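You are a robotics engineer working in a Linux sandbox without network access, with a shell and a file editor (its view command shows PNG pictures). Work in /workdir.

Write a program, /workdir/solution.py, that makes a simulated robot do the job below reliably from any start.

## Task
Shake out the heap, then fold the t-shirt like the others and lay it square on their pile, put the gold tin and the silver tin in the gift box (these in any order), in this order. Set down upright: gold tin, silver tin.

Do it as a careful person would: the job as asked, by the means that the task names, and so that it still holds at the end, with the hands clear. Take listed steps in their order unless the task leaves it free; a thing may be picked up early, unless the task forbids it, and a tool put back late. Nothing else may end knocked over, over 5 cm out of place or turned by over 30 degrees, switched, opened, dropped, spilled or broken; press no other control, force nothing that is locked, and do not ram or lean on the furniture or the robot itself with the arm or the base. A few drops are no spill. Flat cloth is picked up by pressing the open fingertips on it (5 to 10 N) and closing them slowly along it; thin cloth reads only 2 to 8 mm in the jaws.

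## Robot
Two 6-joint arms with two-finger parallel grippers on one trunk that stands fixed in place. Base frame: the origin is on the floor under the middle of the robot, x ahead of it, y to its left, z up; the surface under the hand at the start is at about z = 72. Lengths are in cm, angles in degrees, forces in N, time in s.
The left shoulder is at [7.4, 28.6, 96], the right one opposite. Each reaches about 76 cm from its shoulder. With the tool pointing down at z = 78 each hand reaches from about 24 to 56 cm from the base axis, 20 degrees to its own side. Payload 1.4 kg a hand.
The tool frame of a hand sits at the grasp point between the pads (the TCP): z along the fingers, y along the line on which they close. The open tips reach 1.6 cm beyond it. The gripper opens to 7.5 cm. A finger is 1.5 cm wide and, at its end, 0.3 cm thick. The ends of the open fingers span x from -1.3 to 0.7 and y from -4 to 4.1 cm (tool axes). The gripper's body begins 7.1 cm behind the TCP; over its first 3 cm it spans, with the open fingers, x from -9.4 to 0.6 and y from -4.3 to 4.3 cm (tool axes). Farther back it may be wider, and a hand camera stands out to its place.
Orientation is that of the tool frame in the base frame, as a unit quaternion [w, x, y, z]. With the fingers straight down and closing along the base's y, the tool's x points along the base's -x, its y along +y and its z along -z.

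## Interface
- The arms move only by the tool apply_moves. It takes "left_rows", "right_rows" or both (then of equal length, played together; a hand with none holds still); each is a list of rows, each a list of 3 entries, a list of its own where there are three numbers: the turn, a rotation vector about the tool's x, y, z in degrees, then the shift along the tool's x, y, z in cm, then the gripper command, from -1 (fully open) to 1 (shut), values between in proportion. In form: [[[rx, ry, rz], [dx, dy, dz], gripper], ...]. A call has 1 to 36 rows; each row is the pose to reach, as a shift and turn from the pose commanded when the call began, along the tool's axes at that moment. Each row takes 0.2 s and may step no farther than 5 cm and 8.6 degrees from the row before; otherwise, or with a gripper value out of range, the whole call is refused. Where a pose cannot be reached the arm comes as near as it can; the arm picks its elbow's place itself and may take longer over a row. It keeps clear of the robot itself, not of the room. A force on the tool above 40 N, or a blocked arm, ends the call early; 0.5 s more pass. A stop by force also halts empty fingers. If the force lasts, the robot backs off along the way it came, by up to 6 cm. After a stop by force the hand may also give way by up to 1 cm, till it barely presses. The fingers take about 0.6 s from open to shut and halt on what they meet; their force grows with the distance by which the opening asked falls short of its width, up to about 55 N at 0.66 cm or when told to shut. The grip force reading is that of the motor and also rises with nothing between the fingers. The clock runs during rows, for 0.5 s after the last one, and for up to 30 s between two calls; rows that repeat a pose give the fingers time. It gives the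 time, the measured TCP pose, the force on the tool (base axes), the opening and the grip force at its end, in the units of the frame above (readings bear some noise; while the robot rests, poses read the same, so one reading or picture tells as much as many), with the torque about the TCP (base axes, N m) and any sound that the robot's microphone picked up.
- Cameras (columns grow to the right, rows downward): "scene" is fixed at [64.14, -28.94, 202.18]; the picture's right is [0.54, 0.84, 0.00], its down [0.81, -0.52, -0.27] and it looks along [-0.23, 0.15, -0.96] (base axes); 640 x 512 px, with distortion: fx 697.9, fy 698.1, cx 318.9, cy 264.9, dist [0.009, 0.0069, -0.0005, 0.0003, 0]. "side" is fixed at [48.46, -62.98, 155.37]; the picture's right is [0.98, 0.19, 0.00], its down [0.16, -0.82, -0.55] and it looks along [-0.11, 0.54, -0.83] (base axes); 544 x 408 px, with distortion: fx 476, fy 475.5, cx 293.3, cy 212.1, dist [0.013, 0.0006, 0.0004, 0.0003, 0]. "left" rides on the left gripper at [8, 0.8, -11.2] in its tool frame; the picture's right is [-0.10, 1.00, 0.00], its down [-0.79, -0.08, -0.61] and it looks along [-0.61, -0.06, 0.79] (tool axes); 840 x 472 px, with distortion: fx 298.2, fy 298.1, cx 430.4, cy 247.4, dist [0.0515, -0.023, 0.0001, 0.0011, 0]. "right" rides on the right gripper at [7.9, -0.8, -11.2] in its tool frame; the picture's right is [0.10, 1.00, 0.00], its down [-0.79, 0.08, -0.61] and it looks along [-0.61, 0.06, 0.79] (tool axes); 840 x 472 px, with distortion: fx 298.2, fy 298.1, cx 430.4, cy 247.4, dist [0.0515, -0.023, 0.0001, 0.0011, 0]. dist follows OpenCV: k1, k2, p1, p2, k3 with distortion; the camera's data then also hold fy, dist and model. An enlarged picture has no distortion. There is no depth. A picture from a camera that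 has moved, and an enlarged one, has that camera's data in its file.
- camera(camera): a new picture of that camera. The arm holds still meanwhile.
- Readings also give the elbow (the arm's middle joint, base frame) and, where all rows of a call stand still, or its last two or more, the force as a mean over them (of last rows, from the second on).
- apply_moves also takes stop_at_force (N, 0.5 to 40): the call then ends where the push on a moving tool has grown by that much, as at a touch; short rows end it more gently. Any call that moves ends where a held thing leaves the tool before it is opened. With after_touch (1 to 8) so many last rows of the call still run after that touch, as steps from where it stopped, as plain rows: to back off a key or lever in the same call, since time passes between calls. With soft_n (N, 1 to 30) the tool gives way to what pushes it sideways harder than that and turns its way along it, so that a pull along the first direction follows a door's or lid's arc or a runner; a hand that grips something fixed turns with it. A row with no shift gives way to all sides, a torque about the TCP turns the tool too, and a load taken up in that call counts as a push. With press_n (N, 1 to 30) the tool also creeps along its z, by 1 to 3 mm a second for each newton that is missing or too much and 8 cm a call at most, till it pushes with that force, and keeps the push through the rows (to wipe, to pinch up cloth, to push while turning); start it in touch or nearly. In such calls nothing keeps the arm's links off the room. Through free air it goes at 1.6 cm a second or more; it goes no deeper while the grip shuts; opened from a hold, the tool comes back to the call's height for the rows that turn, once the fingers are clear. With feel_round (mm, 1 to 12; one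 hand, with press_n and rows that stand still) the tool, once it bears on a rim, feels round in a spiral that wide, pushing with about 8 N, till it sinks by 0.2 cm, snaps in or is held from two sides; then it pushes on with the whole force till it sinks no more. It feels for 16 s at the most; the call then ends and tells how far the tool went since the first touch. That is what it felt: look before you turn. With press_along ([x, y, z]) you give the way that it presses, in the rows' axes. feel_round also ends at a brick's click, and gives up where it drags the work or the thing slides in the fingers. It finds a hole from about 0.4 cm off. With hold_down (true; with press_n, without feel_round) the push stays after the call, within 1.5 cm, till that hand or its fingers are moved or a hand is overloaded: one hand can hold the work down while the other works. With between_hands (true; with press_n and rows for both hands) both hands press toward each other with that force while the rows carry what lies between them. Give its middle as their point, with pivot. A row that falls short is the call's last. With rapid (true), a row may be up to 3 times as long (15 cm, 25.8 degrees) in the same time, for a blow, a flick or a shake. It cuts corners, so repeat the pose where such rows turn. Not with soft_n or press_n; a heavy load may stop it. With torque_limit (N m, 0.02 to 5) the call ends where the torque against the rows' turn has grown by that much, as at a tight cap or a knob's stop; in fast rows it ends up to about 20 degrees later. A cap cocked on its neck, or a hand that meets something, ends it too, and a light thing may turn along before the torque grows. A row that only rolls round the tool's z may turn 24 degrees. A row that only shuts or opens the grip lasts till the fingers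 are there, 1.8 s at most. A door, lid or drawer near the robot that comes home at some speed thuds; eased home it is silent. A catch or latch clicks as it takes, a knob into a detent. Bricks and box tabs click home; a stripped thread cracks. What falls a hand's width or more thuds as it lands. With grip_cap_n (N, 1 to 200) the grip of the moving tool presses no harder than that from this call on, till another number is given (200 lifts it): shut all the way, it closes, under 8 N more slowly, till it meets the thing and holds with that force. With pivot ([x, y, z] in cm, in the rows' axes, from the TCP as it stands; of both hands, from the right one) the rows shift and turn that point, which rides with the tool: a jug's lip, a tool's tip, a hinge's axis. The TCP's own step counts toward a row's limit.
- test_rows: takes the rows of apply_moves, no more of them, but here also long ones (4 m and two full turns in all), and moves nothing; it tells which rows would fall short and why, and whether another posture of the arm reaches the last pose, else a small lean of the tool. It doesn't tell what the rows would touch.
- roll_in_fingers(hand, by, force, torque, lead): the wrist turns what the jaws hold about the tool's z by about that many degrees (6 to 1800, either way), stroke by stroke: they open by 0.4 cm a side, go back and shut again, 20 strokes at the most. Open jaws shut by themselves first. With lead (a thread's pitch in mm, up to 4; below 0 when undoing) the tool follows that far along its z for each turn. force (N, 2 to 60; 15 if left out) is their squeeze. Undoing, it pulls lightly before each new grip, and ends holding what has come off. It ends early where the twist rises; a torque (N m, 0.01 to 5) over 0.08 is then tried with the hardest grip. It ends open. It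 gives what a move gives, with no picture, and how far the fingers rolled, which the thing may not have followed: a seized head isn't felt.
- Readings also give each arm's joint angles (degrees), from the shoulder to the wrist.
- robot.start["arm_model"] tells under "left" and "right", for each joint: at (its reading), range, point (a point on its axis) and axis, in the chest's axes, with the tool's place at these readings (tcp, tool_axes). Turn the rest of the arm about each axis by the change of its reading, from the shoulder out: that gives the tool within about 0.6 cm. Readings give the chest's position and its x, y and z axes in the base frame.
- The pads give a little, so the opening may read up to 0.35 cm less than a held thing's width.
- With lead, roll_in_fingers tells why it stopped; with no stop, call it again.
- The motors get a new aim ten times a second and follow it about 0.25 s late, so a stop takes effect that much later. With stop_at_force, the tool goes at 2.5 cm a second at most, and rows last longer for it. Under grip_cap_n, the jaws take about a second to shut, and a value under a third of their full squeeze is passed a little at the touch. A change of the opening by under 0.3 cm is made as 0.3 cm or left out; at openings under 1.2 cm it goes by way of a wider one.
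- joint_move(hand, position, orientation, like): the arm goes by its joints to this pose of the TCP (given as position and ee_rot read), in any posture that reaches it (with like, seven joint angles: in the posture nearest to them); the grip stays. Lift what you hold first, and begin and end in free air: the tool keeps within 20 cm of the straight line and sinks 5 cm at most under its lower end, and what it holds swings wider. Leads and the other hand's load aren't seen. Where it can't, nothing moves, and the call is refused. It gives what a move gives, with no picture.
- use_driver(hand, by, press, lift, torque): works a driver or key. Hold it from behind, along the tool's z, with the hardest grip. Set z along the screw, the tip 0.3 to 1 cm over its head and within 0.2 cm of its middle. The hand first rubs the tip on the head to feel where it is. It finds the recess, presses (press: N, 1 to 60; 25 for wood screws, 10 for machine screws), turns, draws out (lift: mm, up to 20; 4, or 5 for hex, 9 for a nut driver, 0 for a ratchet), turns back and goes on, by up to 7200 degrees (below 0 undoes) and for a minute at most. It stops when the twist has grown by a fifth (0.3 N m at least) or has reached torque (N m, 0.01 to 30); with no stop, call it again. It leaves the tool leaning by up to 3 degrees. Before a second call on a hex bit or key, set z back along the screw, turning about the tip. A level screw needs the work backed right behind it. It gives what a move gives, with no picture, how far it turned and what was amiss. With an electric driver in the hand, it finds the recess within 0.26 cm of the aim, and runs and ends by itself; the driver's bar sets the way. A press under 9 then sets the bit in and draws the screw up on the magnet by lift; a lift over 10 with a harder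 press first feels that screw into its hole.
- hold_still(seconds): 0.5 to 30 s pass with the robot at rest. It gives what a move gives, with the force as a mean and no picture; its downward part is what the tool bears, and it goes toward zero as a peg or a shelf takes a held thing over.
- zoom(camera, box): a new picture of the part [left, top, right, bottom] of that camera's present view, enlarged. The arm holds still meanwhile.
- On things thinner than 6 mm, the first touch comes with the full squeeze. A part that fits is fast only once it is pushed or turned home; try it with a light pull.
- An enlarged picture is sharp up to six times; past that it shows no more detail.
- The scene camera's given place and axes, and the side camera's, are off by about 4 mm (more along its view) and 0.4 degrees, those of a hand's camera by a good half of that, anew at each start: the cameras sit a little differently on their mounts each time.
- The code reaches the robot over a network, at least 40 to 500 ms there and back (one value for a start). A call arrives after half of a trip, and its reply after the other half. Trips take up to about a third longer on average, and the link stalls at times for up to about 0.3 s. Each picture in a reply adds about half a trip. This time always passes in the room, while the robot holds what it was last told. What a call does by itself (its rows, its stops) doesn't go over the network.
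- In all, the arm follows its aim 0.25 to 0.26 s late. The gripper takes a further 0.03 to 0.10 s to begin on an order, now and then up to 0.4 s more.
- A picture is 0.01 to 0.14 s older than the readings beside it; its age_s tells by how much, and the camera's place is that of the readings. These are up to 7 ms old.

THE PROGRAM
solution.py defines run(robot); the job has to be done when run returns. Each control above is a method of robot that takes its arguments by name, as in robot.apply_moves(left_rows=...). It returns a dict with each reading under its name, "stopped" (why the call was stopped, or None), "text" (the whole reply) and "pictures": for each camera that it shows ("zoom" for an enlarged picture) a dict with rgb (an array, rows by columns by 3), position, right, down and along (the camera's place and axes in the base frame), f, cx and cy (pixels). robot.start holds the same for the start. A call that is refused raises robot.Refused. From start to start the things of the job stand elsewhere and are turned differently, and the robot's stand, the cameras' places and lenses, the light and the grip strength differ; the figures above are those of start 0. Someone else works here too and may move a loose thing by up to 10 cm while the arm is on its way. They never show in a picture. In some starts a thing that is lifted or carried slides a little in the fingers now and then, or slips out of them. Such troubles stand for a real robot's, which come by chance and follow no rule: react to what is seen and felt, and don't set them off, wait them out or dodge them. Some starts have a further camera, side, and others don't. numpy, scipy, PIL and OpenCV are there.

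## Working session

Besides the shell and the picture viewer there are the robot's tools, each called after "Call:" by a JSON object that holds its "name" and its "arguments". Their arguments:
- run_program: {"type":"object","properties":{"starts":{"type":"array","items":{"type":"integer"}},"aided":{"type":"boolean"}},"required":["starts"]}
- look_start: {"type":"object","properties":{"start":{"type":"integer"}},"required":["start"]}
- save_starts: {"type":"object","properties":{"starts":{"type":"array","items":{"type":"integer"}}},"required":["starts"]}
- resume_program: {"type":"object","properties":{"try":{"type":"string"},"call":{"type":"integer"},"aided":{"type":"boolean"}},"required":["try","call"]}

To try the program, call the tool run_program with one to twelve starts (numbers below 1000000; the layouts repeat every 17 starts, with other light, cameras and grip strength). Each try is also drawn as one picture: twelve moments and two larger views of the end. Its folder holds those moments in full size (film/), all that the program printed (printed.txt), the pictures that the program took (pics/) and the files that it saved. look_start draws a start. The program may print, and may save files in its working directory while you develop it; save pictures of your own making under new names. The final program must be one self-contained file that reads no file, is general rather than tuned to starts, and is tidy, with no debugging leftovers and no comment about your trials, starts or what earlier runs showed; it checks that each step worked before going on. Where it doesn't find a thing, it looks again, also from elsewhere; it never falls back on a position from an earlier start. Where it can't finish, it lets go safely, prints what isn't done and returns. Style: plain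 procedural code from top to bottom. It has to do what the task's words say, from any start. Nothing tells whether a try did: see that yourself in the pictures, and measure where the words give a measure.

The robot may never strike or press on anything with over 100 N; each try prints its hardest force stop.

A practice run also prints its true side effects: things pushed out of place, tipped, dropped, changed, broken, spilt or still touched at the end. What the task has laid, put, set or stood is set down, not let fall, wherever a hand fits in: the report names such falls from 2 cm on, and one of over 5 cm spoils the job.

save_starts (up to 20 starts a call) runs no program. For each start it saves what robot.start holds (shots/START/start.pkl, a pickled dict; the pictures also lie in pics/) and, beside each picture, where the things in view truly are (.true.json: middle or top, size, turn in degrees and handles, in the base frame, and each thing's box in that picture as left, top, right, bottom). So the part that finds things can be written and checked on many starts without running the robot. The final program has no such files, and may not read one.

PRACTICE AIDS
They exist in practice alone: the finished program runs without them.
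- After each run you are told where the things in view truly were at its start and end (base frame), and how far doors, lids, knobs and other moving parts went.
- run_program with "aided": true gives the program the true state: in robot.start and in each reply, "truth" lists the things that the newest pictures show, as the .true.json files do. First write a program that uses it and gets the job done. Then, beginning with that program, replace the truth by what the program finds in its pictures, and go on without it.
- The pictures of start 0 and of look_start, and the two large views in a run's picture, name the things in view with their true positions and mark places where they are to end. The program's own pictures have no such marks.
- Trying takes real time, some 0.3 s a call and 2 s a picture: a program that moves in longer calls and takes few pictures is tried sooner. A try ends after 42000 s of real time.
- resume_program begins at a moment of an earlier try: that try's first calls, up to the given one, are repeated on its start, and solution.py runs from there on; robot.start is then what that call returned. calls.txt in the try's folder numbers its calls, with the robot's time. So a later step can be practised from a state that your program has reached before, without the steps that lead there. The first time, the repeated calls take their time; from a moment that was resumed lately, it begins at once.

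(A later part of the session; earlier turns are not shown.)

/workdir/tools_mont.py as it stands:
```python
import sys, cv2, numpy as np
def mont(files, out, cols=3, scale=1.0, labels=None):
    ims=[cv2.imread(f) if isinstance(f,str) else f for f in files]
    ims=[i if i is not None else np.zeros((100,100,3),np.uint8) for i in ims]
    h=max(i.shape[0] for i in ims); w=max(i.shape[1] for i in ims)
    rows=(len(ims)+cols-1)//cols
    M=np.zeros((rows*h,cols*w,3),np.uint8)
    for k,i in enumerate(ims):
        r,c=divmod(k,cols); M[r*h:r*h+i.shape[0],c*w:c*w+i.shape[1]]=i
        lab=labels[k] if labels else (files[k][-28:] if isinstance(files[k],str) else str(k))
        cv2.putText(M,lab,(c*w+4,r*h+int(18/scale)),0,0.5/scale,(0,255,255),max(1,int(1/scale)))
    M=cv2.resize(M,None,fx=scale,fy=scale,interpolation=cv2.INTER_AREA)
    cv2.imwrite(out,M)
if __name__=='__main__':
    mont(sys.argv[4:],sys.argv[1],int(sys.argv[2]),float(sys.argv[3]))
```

View /workdir/tmp/m1.png

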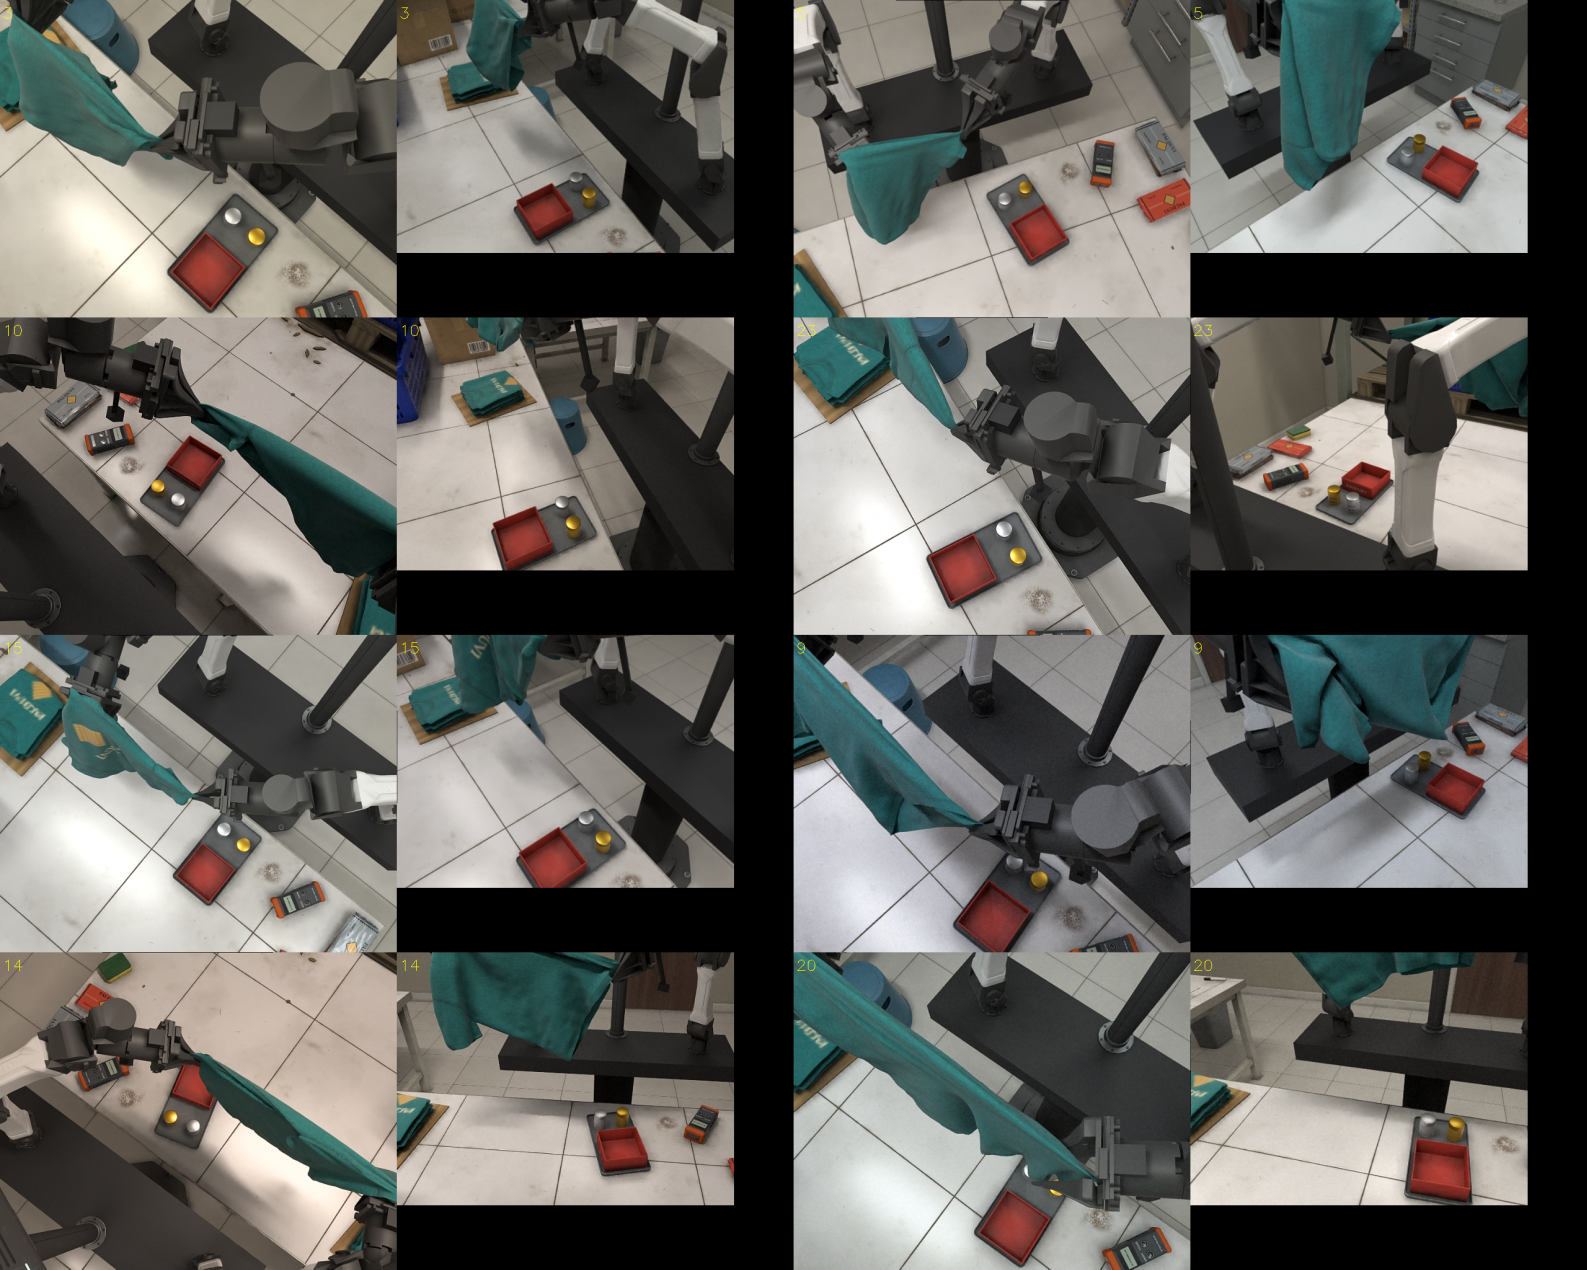

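```bash
cd /workdir; for s in 3 14 10; do echo "== $s"; grep -E -A1 "^(X2|1[0-7] )" runs/007_start$s/log.txt | grep -v '^--' | sed 's/stop None//; s/F\[[^]]*\]//g; s/.centre.*own_corners.://; s/.lies_open.*,..neck/ n/' | cut -c1-150| tail -11; done
python3 - <<'E'
from tl import *
from tools_mont import mont
import glob
ims=[];lab=[]
for s in [3,10,14,15]:
    L=sorted(glob.glob(f'runs/007_start{s}/pics/*left.png')); R=sorted(glob.glob(f'runs/007_start{s}/pics/*right.png'))
    ims+=[L[1],L[2],R[1],R[2]]
mont([cv2.imread(f)[::-1,::-1][:,120:720] for f in ims],'tmp/m1.png',4,0.65,[f[9:] for f in ims])
E
```

```text
== 3
11 shake t=24.1  | l [35.99, -18.33, 128.77]  w0.29 g54 | r [35.92, -47.88, 103.16]  w7.46 g0
      { [[35.8, -19.2, 125.9], [34.7, -13.6, 106.1], [42.5, -21.2, 80.5], [33.4, -14.8, 98.8]],  n': [32.5, -15.8, 87.6]}
12 go t=25.8  | l [36.0, -18.29, 128.75]  w0.29 g54 | r [28.12, -38.13, 101.96]  w7.46 g0
      { [[35.8, -19.2, 125.8], [35.8, -14.5, 105.5], [42.1, -26.5, 80.1], [34.3, -17.0, 98.2]],  n': [33.3, -17.5, 87.3]}
X2 1
14 air0 t=28.3  | l [36.0, -18.29, 128.75]  w0.29 g54 | r [26.44, -22.34, 114.78]  w7.46 g0
      { [[35.8, -19.2, 125.8], [35.9, -14.4, 105.5], [42.1, -25.2, 80.0], [34.4, -17.0, 98.2]],  n': [33.5, -17.5, 87.3]}
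16 air1 t=32.3  | l [36.04, -18.19, 128.45]  w0.29 g54 | r [37.15, -13.71, 107.91]  w0.32 g54
      { [[36.1, -18.7, 125.8], [40.7, -9.7, 107.1], [34.7, -20.4, 79.4], [40.0, -9.9, 100.7]],  n': [40.1, -9.5, 89.4]}
17 both t=34.3  | l [42.08, -6.47, 123.12]  w0.29 g54 | r [42.07, -28.62, 123.39]  w0.32 g54
      { [[41.7, -6.4, 120.6], [48.0, -19.2, 101.3], [43.8, -33.2, 93.7], [41.4, -24.1, 106.0]],  n': [43.4, -24.7, 105.2]}
== 14
11 shake t=28.6  | l [36.03, -18.1, 129.42]  w0.31 g53 | r [35.83, -48.16, 103.35]  w7.50 g0
      { [[35.6, -16.9, 127.0], [30.7, -15.4, 104.0], [34.1, -22.0, 83.0], [30.2, -22.9, 103.0]],  n': [35.5, -24.8, 91.6]}
12 go t=30.4  | l [36.01, -18.05, 129.37]  w0.31 g53 | r [27.96, -38.16, 102.0]  w7.50 g0
      { [[35.6, -16.9, 126.9], [31.2, -14.5, 104.0], [34.6, -22.0, 82.7], [30.0, -21.7, 102.7]],  n': [35.8, -24.3, 91.3]}
X2 2
14 air0 t=32.0  | l [36.01, -18.05, 129.37]  w0.31 g53 | r [26.71, -28.62, 94.84]  w7.50 g0
      { [[35.6, -16.9, 126.9], [31.1, -14.9, 103.9], [35.1, -23.4, 82.8], [29.7, -22.1, 102.8]],  n': [36.2, -25.2, 91.4]}
16 air1 t=35.1  | l [36.01, -18.05, 129.37]  w0.31 g53 | r [35.98, -22.72, 84.31]  w3.18 g53
      { [[35.6, -16.9, 126.9], [30.3, -15.1, 104.0], [37.3, -21.1, 82.7], [31.0, -22.8, 102.4]],  n': [38.8, -21.4, 91.3]}
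17 both t=38.0  | l [40.87, -1.15, 124.58]  w0.31 g53 | r [41.79, -41.96, 123.86]  w2.41 g49
      { [[40.0, 0.3, 122.9], [44.6, -12.3, 101.5], [48.1, -43.8, 106.1], [34.3, -33.4, 124.9]],  n': [38.8, -41.9, 130.5]}
== 10
11 shake t=25.3  | l [35.74, -17.81, 129.48]  w0.22 g60 | r [36.26, -47.99, 103.58]  w7.45 g0
      { [[30.7, -11.8, 96.1], [30.5, -18.5, 78.6], [41.7, -17.2, 81.7], [36.2, -18.0, 126.7]],  n': [36.4, -10.7, 107.0]}
12 go t=27.3  | l [35.77, -17.76, 129.48]  w0.22 g60 | r [28.31, -38.35, 101.98]  w7.45 g0
      { [[30.8, -12.7, 95.8], [30.0, -23.3, 78.3], [43.2, -18.4, 81.6], [36.2, -18.0, 126.6]],  n': [37.4, -11.6, 106.5]}
X2 2
14 air0 t=29.7  | l [35.77, -17.76, 129.48]  w0.22 g60 | r [35.21, -24.94, 93.89]  w7.45 g0
      { [[33.4, -9.7, 96.2], [35.2, -16.9, 78.1], [44.5, -16.4, 81.9], [36.2, -18.0, 126.6]],  n': [39.1, -10.1, 107.2]}
16 air1 t=33.7  | l [36.17, -16.84, 127.07]  w0.22 g60 | r [46.52, -15.16, 85.24]  w2.41 g59
      { [[35.8, -21.1, 90.9], [45.1, -14.3, 76.6], [45.1, -6.6, 80.4], [36.8, -16.6, 124.2]],  n': [33.3, -12.6, 103.9]}
17 both t=37.1  | l [41.25, -7.74, 124.46]  w0.22 g60 | r [41.8, -43.14, 123.9]  w2.35 g56
      { [[40.4, -38.0, 111.0], [43.4, -41.6, 115.5], [46.0, -48.5, 111.7], [41.0, -7.6, 121.6]],  n': [45.9, -30.2, 111.3]}
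```

View /workdir/tmp/m1.png

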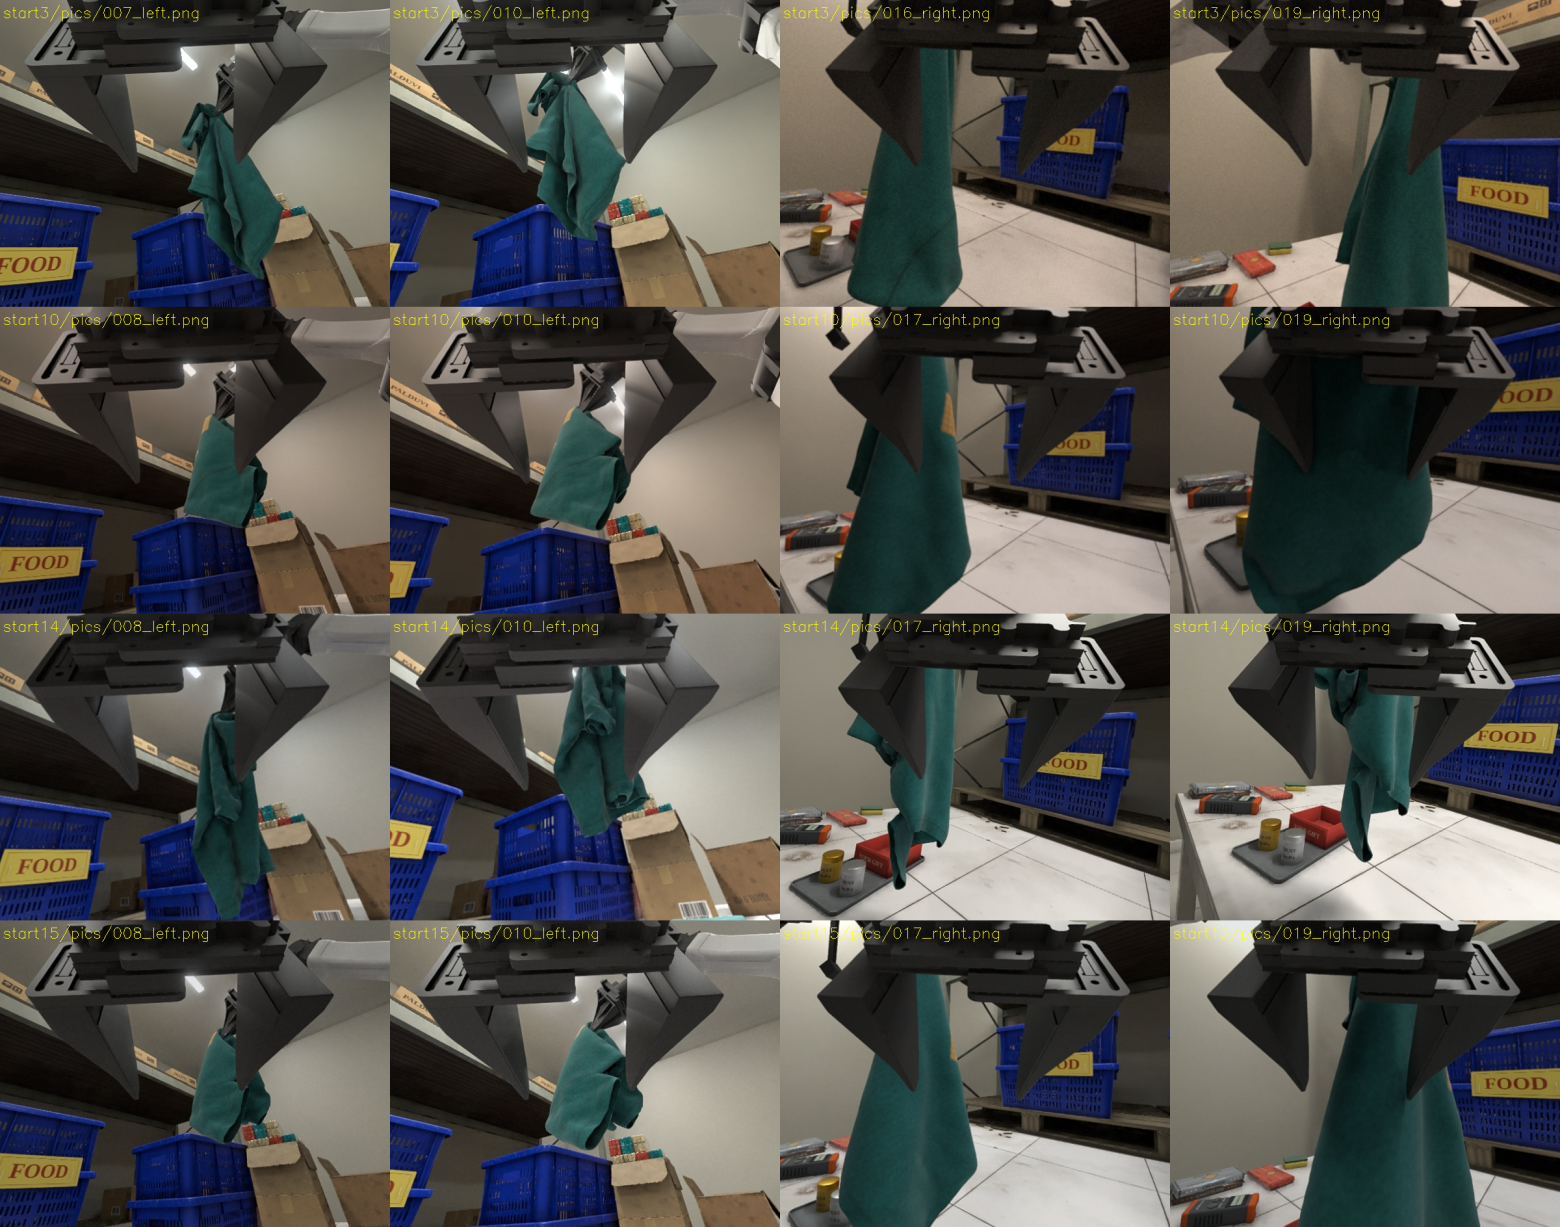

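```bash
cd /workdir
python3 - <<'E'
from tl import *
from tools_mont import mont
def teal(rgb):
    f=cv2.GaussianBlur(rgb.astype(np.float32),(0,0),0.8)
    g=f.sum(2); sat=(f.max(2)-f.min(2))/(f.max(2)+1)
    sel=(g>np.percentile(g,60))&(sat<0.3)&(f.max(2)<250)
    w=np.median(f[sel],axis=0); f=f/w
    r,g,b=f[...,0],f[...,1],f[...,2]
    return f,w
for s in range(17):
    st=pickle.load(open(f'shots/{s}/start.pkl','rb'))
    out=[]
    for c in ['scene','right','left','side']:
        p=st['pictures'][c]; f,w=teal(p['rgb'])
        r,g,b=f[...,0],f[...,1],f[...,2]
        m=(g-r>0.2*(g+r))&(b<1.2*g)&(b>0.7*g)&(g>0.05)
        m=cv2.erode(m.astype(np.uint8),np.ones((5,5)))>0
        if m.sum()>50:
            out.append('%s w%s a%s b%s'%(c[:2],w.astype(int),np.percentile(((g-r)/(g+r))[m],[2,50]).round(2),np.percentile((b/g)[m],[2,50,98]).round(2)))
    if s%2==0: print(s,' | '.join(out[:2]))
E
```

```text
0 sc w[198 201 202] a[0.25 0.38] b[1.   1.02 1.04] | ri w[195 206 208] a[0.22 0.35] b[0.97 1.01 1.17]
2 sc w[218 215 209] a[0.22 0.38] b[0.99 1.01 1.04] | ri w[218 218 214] a[0.23 0.34] b[0.98 1.01 1.02]
4 sc w[196 179 162] a[0.24 0.36] b[0.98 1.   1.01] | ri w[196 181 160] a[0.23 0.35] b[0.9  0.99 1.01]
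6 sc w[216 213 219] a[0.23 0.34] b[1.   1.02 1.03] | ri w[215 222 227] a[0.24 0.34] b[0.99 1.02 1.05]
8 sc w[212 211 199] a[0.26 0.37] b[0.98 1.   1.01] | ri w[190 181 169] a[0.25 0.35] b[0.93 1.   1.03]
10 sc w[178 168 161] a[0.25 0.41] b[0.96 1.   1.02] | ri w[186 174 164] a[0.25 0.35] b[0.97 1.01 1.02]
12 sc w[184 182 178] a[0.27 0.38] b[0.99 1.01 1.03] | ri w[176 166 154] a[0.26 0.37] b[0.94 1.01 1.02]
14 sc w[203 186 172] a[0.27 0.37] b[0.97 1.   1.01] | ri w[195 191 184] a[0.23 0.36] b[0.96 1.01 1.02]
16 sc w[192 192 197] a[0.27 0.37] b[1.   1.02 1.04] | si w[161 156 160] a[0.23 0.35] b[1.02 1.04 1.09]
```

```bash
cd /workdir && ls && cat kin.py xlib.py
```

```text
dry.py
e1.py
e2.py
e3.py
e4.py
kin.py
pics
runs
shots
solution.py
start0
tl.py
tmp
tools_mont.py
xlib.py
import numpy as np
from scipy.spatial.transform import Rotation as Rot
LO=np.array([-148,-88,2,-88,2,-118.]);HI=np.array([173,118,175,88,178,118.])
def ik(hand,p,R):
    s=1 if hand=='left' else -1
    w=np.asarray(p,float)-4.4*R[:,0]-16.63*R[:,2]-np.array([6,30*s,96.])
    az=np.arctan2(w[1],w[0]); u=np.array([np.cos(az),np.sin(az),0]); n=np.array([-u[1],u[0],0])
    z=R[:,2]; lat=np.arcsin(np.clip(z@n,-1,1)); pit=np.arctan2(-z[2],z@u)
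    if pit<-np.pi/2: pit+=2*np.pi
    r=np.hypot(w[0],w[1])-7.4*np.cos(pit)-2; h=w[2]+7.4*np.sin(pit)
    a,b=26.4,np.hypot(24.5,6); d=np.hypot(r,h)
    slack=a+b-d
    d=min(d,a+b-1e-6)
    q2=np.arctan2(r,h)-np.arccos(np.clip((a*a+d*d-b*b)/(2*a*d),-1,1))
    bend=np.pi-np.arccos(np.clip((a*a+b*b-d*d)/(2*a*b),-1,1))
    q4=bend+np.arctan2(6,24.5)
    q5=pit-(q2+q4-np.pi/2)
    x0=-np.sin(pit)*u-np.array([0,0,np.cos(pit)]); y0=np.cross(z,x0)
    q7=np.arctan2(R[:,0]@y0,R[:,0]@x0)
    q=np.degrees([-s*az,q2,q4,q5,np.pi/2+s*lat,-s*q7])
    return q,slack
def margin(hand,p,R):
    q,sl=ik(hand,p,R)
    return min(np.min(q-LO),np.min(HI-q),sl*5)
def quat2R(q): return Rot.from_quat([q[1],q[2],q[3],q[0]]).as_matrix()
def down(yaw=0,tilt=0,tdir=0):
    R=Rot.from_euler('z',yaw,degrees=True).as_matrix()@np.diag([-1.,1,-1])
    t=np.radians(tdir)
    return Rot.from_rotvec(np.radians(tilt)*np.array([np.sin(t),-np.cos(t),0])).as_matrix()@R
import time, json, os
VERB=False; CMD={}; GRIP={'left':-1.,'right':-1.}; LAST={}
def sync(r,hands=('left','right')):
    for h in hands: CMD[h]=(np.array(r[h+'_position'],float),quat2R(r[h+'_ee_rot']))
_LOG=open('log.txt','w')
NCALL=[0]
def log(*a):
    print(*a,file=_LOG,flush=True)
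def show(tag,r):
    NCALL[0]+=1
    if 'time' not in r: return
    log(NCALL[0],tag,'t=%.1f'%r['time'],'stop',r['stopped'],*['| %s %s F%s w%.2f g%.0f'%(h[0],r[h+'_position'],r[h+'_ft_force'],r[h+'_grip_width'],r[h+'_grip_force']) for h in('left','right')])
    for t in r.get('truth',[]) if isinstance(r.get('truth'),list) else []:
        if 'promo' in t['name'] : log('     ',{k:v for k,v in t.items() if k not in('box','name','corners')})
def play(robot,paths,tag='',**kw):
    """paths: {hand:[(p,R,g),...]} one entry a row"""
    n=max(len(v) for v in paths.values())
    for a in range(0,n,36):
        args={}
        for h,v in paths.items():
            v=(v+[v[-1]]*n)[:n][a:a+36]
            p0,R0=CMD[h]
            args[h+'_rows']=[[np.degrees(Rot.from_matrix(R0.T@R).as_rotvec()).tolist(),(R0.T@(np.asarray(p)-p0)).tolist(),float(g)] for p,R,g in v]
            CMD[h]=(np.array(v[-1][0],float),v[-1][1]); GRIP[h]=v[-1][2]
        r=robot.apply_moves(**args,**kw); LAST.update(r)
        show(tag,r)
        if r['stopped'] or kw.get('press_n'):
            log('   TEXT',r['text'][:600].replace('\n',' | '))
            sync(r,paths.keys()); break
    return r
def seg(a,b,step=4.,turn=8.,n=None):
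    p0,R0=a[:2]; p1,R1,g=b; p0=np.asarray(p0,float); p1=np.asarray(p1,float)
    rv=Rot.from_matrix(R0.T@R1).as_rotvec()
    n=n or max(1,int(np.ceil(max(np.linalg.norm(p1-p0)/step,np.degrees(np.linalg.norm(rv))/turn))))
    return [(p0+(p1-p0)*k/n,R0@Rot.from_rotvec(rv*k/n).as_matrix(),g) for k in range(1,n+1)]
def path(h,pts,step=4.,turn=8.):
    out=[]; a=(*CMD[h],GRIP[h])
    for b in pts:
        b=list(b)+[None]*(3-len(b))
        b=[a[i] if b[i] is None else b[i] for i in range(3)]
        out+=seg(a,b,step,turn); a=b
    bad=[(i,np.round(p,0).tolist()) for i,(p,R,g) in enumerate(out) if margin(h,p,R)<0]
    if bad: log('  !! unreachable',h,bad[:3],len(bad))
    return out
def go(robot,h,*pts,step=4.,turn=8.,tag='go',**kw):
    return play(robot,{h:path(h,pts,step,turn)},tag,**kw)
def cam(robot,c):
    r=robot.camera(camera=c); show('cam '+c,r); return r['pictures'][c]
def azim(h,p): return np.degrees(np.arctan2(p[1]-(30 if h=='left' else -30),p[0]-6))
def shirt(r):
    return [t for t in r['truth'] if 'promo' in t['name']][0]

def pose(h,p,jaw=None,tmin=0,m=4):
    """least outward tilt that reaches p; jaw = bearing of the closing line"""
    az=azim(h,p)
    yaw=az if jaw is None else az+((jaw-90-az+90)%180-90)
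    for t in range(tmin,110,2):
        R=down(yaw,t,az)
        if margin(h,p,R)>m: return (np.array(p,float),R)
    log('  !! no pose',h,p)
    return (np.array(p,float),down(yaw,60,az))
def line(h,pts,jaw=None,step=4.,tmin=0,g=None):
    """straight legs, tilt following the reach"""
    out=[]; a=CMD[h][0]
    for b in pts:
        b=np.array(b,float); n=max(1,int(np.ceil(np.linalg.norm(b-a)/8)))
        out+=[(*pose(h,a+(b-a)*k/n,jaw,tmin),g) for k in range(1,n+1)]; a=b
    return path(h,out,step)
def gval(w): return 1-2*w/7.5
def pinch(robot,h,xy,jaw=None,w=4.,z=73.6,f=6):
    p,R=pose(h,[xy[0],xy[1],z],jaw); R2=pose(h,[xy[0],xy[1],z+8],jaw)[1]
    tip=1.6*R[:,2]; p=p-[tip[0],tip[1],0]
    p[2]=z-1.6-tip[2]+abs(R[2,1])*w/2
    go(robot,h,(p+[0,0,8],R,gval(w)),tag='above')
    go(robot,h,(p+[0,0,0.6],R,None),step=2,tag='lower')
    c=CMD[h]
    rows=[(c[0],c[1],gval(w))]*4+[(c[0],c[1],gval(w*(1-k/6))) for k in range(1,7)]+[(c[0],c[1],1)]*2
    return play(robot,{h:rows},'pinch',press_n=f,press_along=(R.T@[0,0,-1.]).tolist())
def release(robot,h,up=8,w=4.):
    c=CMD[h]
    return play(robot,{h:[(c[0],c[1],gval(w))]*2+seg(c,(c[0]+[0,0,up],c[1],gval(w)))},'release')
def look(robot,side=True):
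    play(robot,{'right':path('right',[([28,-36,100],down(0),-1)])})
    cam(robot,'right'); cam(robot,'scene')
    if side: cam(robot,'side')
START=int(os.getcwd().split('start')[-1].split('_')[0]) if 'start' in os.getcwd() else 0
def both(robot,*wps,step=4.5,turn=8.,tag='both',**kw):
    """wps: dicts hand->(p,R,g) ; optional key n"""
    hands=sorted({h for w in wps for h in w if h!='n'})
    cur={h:(*CMD[h],GRIP[h]) for h in hands}; out={h:[] for h in hands}
    for w in wps:
        tg={}
        for h in hands:
            b=list(w.get(h,()))+[None]*3
            tg[h]=[cur[h][i] if b[i] is None else b[i] for i in range(3)]
        n=max([len(seg(cur[h],tg[h],step,turn)) for h in hands]+[w.get('n',1)])
        for h in hands: out[h]+=seg(cur[h],tg[h],n=n)
        cur=tg
    for h in hands:
        bad=[(i,np.round(p,0).tolist()) for i,(p,R,g) in enumerate(out[h]) if margin(h,p,R)<0]
        if bad: log('  !! unreachable',h,bad[:3],len(bad))
    return play(robot,out,tag,**kw)
def legs(*pts,tmin=0,gap=8):
    """pts: dicts hand->position; gives waypoints with tilt following the reach"""
    cur={h:CMD[h][0] for h in CMD}; out=[]
    for w in pts:
        n=max(1,int(np.ceil(max(np.linalg.norm(np.array(w[h])-cur[h]) for h in w)/gap)))
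        for k in range(1,n+1):
            out.append({h:pose(h,cur[h]+(np.array(w[h])-cur[h])*k/n,None,tmin,8) for h in w})
        cur.update({h:np.array(w[h],float) for h in w})
    return out
def flat(bearing,tilt=90): return down(bearing,tilt,bearing)
def corners(): return np.array(shirt(LAST)['own_corners'])
def shake(robot,hands,n=2,d=(0,0,-10)):
    rows={h:[] for h in hands}
    for h in hands:
        p,R=CMD[h]
        for i in range(n): rows[h]+=[(p+d,R,1),(p,R,1)]
    play(robot,rows,'shake',rapid=True)
def air(robot,h,i,bearing,tilt=90):
    R=flat(bearing,tilt); z=R[:,2]
    t=corners()[i]+[0,0,2.5]
    go(robot,h,(t-14*z,R,-1),tag='air0')
    cam(robot,h)
    t=corners()[i]+[0,0,2.5]
    go(robot,h,(t+1.5*z,R,-1),(None,None,1),step=3.5,tag='air1')
    return LAST[h+'_grip_width']
```

```bash
cd /workdir && cat e4.py dry.py tl.py tools_mont.py; ls runs
```

```text
VAR={3:'adj',15:'side',9:'diag',5:'adj',1:'side',14:'diag',10:'adj',6:'side',20:'diag',32:'diag',22:'side',23:'adj'}
def run(robot):
    r=robot.start; sync(r); var=VAR[START]
    s=shirt(r); c=np.array(s['centre'])
    tray=[t for t in r['truth'] if t['name']=='gift tray'][0]['centre']; edge=[t for t in r['truth'] if t['name']=='barcode reader'][0]['centre'][0]-11
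    t0=time.time()
    both(robot,{'left':([36,16,104],flat(-35,45)),'right':pose('right',[c[0],c[1],90])})
    go(robot,'right',([c[0],c[1],78.5],None,gval(3.5)),(None,None,1),step=3)
    both(robot,*legs({'right':[c[0],c[1],92]},{'right':[38,-28,134]}))
    shake(robot,['right'])
    go(robot,'left',([30,0,106],flat(-50,85)))
    cam(robot,'left')
    i=int(np.argmin(corners()[:,2])); log('X1',i)
    air(robot,'left',i,-58)
    both(robot,{'left':([36,-20,112],flat(-58,80)),'right':([42,-45,118],flat(-20,70))},{'left':([35,-21,120],flat(-58,85)),'right':([42,-48,100],flat(-20,50))},{'right':(None,None,-1)},{'left':([36,-18,130],flat(-58,90)),'right':([36,-48,104],flat(0,55))})
    shake(robot,['left'])
    go(robot,'right',([28,-38,102],flat(35,55)))
    cam(robot,'right')
    j={'adj':[1,0,3,2],'side':[3,2,1,0],'diag':[2,3,0,1]}[var][i]; log('X2',j)
    air(robot,'right',j,40,60 if corners()[j][2]>90 else 48)
    d0={'adj':27 if i<2 else 42,'side':33,'diag':49}[var]
    yl=tray[1]-(8 if var!='diag' else 0)-(4 if d0<30 else 0)
    def hold(x,z,d,t=70): return {'left':([x,yl,z],flat(-50,t)),'right':([x,yl-d,z],flat(10,t))}
    both(robot,hold(42,124,d0-4))
    d=d0
    for k in range(7):
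        both(robot,hold(42,124,d),tag='stretch%d'%d)
        f=LAST['right_ft_force'][1]-LAST['left_ft_force'][1]
        if f>9: break
        d+=2
    d-=1.5
    both(robot,hold(42,124,d))
    shake(robot,['left','right'])
    cam(robot,'scene'); cam(robot,'side')
    depth={'adj':46,'side':40,'diag':35}[var]
    zt=72+depth
    def at(x,z,t=0): return {h:pose(h,[x,y,z],None,t,6) for h,y in (('left',yl),('right',yl-d))}
    both(robot,at(32,zt+4,60))
    if var=='diag':
        both(robot,*legs({'left':[58,yl,zt+2],'right':[58,yl-d,zt+2]},{'left':[46,yl,95],'right':[46,yl-d,95]},{'left':[edge+3,yl-6,84],'right':[edge+3,yl-d+4,84]},tmin=30))
    else:
        both(robot,at(45,zt+4,65),at(58,zt+2,70),at(58,zt-4,70),at(50,zt-16,60),at(42,zt-27,45),at(35,82,30),at(edge+3,77,15),step=14.9,turn=25,rapid=True,tag='fling')
    cam(robot,'scene'); cam(robot,'side')
    both(robot,{'left':(None,None,-.3),'right':(None,None,-.3)},{'left':([25,10,100],down(-40)),'right':([25,-45,99],down(0))})
    cam(robot,'scene'); cam(robot,'side'); cam(robot,'right'); cam(robot,'left')
    print(var,i,j,d,'real',time.time()-t0)
"""dry run: a fake robot that only checks rows and reach"""
import sys,os,pickle,json,runpy,numpy as np
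from kin import *
st=int(sys.argv[1]); os.makedirs(f'tmp/dry_start{st}',exist_ok=True)
S=pickle.load(open(f'shots/{st%17}/start.pkl','rb'))
S['truth']=[t for c in('scene','left','right') for t in json.load(open(f'shots/{st%17}/pics/000_{c}.true.json'))['things']]
class Robot:
    class Refused(Exception): pass
    def __init__(s):
        s.start=S; s.t=0; s.P={h:(np.array(S[h+'_position']),quat2R(S[h+'_ee_rot'])) for h in('left','right')}
    def reply(s):
        r=dict(S); r['time']=s.t
        for h,(p,R) in s.P.items():
            q=Rot.from_matrix(R).as_quat(); r[h+'_position']=p.round(2).tolist(); r[h+'_ee_rot']=[q[3],*q[:3]]; r[h+'_grip_width']=0.3
        if os.environ.get('HANG'):
            for t in r['truth']:
                if 'promo' in t['name']: t['own_corners']=json.loads(os.environ['HANG'])
        return r
    def apply_moves(s,rapid=False,**k):
        for h in('left','right'):
            rows=k.get(h+'_rows')
            if not rows: continue
            assert len(rows)<=36
            a=(np.zeros(3),Rot.identity()); f=3 if rapid else 1
            for rv,d,g in rows:
                b=(np.array(d),Rot.from_rotvec(rv,degrees=True))
                assert np.linalg.norm(b[0]-a[0])<=5*f and np.degrees((a[1].inv()*b[1]).magnitude())<=8.6*f and -1<=g<=1,(h,a[0],b[0],g)
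                a=b
            p,R=s.P[h]; s.P[h]=(p+R@a[0],R@a[1].as_matrix()); n=len(rows)
        s.t+=.2*n+.8
        return s.reply()
    def camera(s,camera): s.t+=.4; return {'pictures':{camera:S['pictures'][camera]}}
    def zoom(s,camera,box): return {'pictures':{'zoom':S['pictures'][camera]}}
src=os.path.abspath('solution.py'); os.chdir(f'tmp/dry_start{st}')
R=Robot(); runpy.run_path(src)['run'](R); print('time',R.t)
os.system("grep '!!' log.txt")
import numpy as np, cv2, json, pickle
def loadpic(path):
    p=json.load(open(path.replace('.png','.json')))
    for k in ('position','right','down','along'): p[k]=np.array(p[k],float)
    p['rgb']=cv2.imread(path)[:,:,::-1].copy()
    return p
def project(p,P):
    d=np.asarray(P,float)-p['position']
    z=d@p['along']; z=np.where(z<1e-3,np.nan,z)
    x=d@p['right']/z; y=d@p['down']/z
    if p.get('dist') is not None:
        k1,k2,p1,p2,k3=p['dist']
        r2=x*x+y*y
        s=1+k1*r2+k2*r2*r2+k3*r2**3
        x,y=x*s+2*p1*x*y+p2*(r2+2*x*x),y*s+p1*(r2+2*y*y)+2*p2*x*y
        x=np.where(r2>3.2,np.nan,x)
    return np.stack([p['cx']+p['f']*x,p['cy']+p.get('fy',p['f'])*y],-1)
def bird(p,x0=-10,x1=100,y0=-115,y1=65,s=4,z=72):
    xs=np.arange(x1,x0,-1/s); ys=np.arange(y1,y0,-1/s)
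    X,Y=np.meshgrid(xs,ys,indexing='ij')
    uv=np.nan_to_num(project(p,np.stack([X,Y,np.full_like(X,z)],-1)),nan=-1e4).astype(np.float32)
    return cv2.remap(p['rgb'],uv[...,0],uv[...,1],cv2.INTER_LINEAR)
def grid(im,x1=100,y1=65,s=4,step=10):
    im=np.ascontiguousarray(im)
    h,w=im.shape[:2]
    for x in range(-100,200,step):
        r=int((x1-x)*s)
        if 0<=r<h:
            cv2.line(im,(0,r),(6,r),(255,255,0),1); cv2.putText(im,str(x),(7,r+4),0,0.35,(255,255,0),1)
            for y in range(-200,200,step):
                c=int((y1-y)*s)
                if 0<=c<w: im[r,c]=(255,0,0); cv2.circle(im,(c,r),1,(255,0,0),-1)
    for y in range(-200,200,step):
        c=int((y1-y)*s)
        if 0<=c<w: cv2.putText(im,str(y),(c-10,h-4),0,0.35,(255,255,0),1)
    return im
import sys, cv2, numpy as np
def mont(files, out, cols=3, scale=1.0, labels=None):
    ims=[cv2.imread(f) if isinstance(f,str) else f for f in files]
    ims=[i if i is not None else np.zeros((100,100,3),np.uint8) for i in ims]
    h=max(i.shape[0] for i in ims); w=max(i.shape[1] for i in ims)
    rows=(len(ims)+cols-1)//cols
    M=np.zeros((rows*h,cols*w,3),np.uint8)
    for k,i in enumerate(ims):
        r,c=divmod(k,cols); M[r*h:r*h+i.shape[0],c*w:c*w+i.shape[1]]=i
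        lab=labels[k] if labels else (files[k][-28:] if isinstance(files[k],str) else str(k))
        cv2.putText(M,lab,(c*w+4,r*h+int(18/scale)),0,0.5/scale,(0,255,255),max(1,int(1/scale)))
    M=cv2.resize(M,None,fx=scale,fy=scale,interpolation=cv2.INTER_AREA)
    cv2.imwrite(out,M)
if __name__=='__main__':
    mont(sys.argv[4:],sys.argv[1],int(sys.argv[2]),float(sys.argv[3]))
002_start1
003_start3
004_start3
005_start11
005_start12
005_start4
005_start8
006_start1
006_start15
006_start2
006_start3
007_start1
007_start10
007_start14
007_start15
007_start20
007_start22
007_start23
007_start3
007_start32
007_start5
007_start6
007_start9
```

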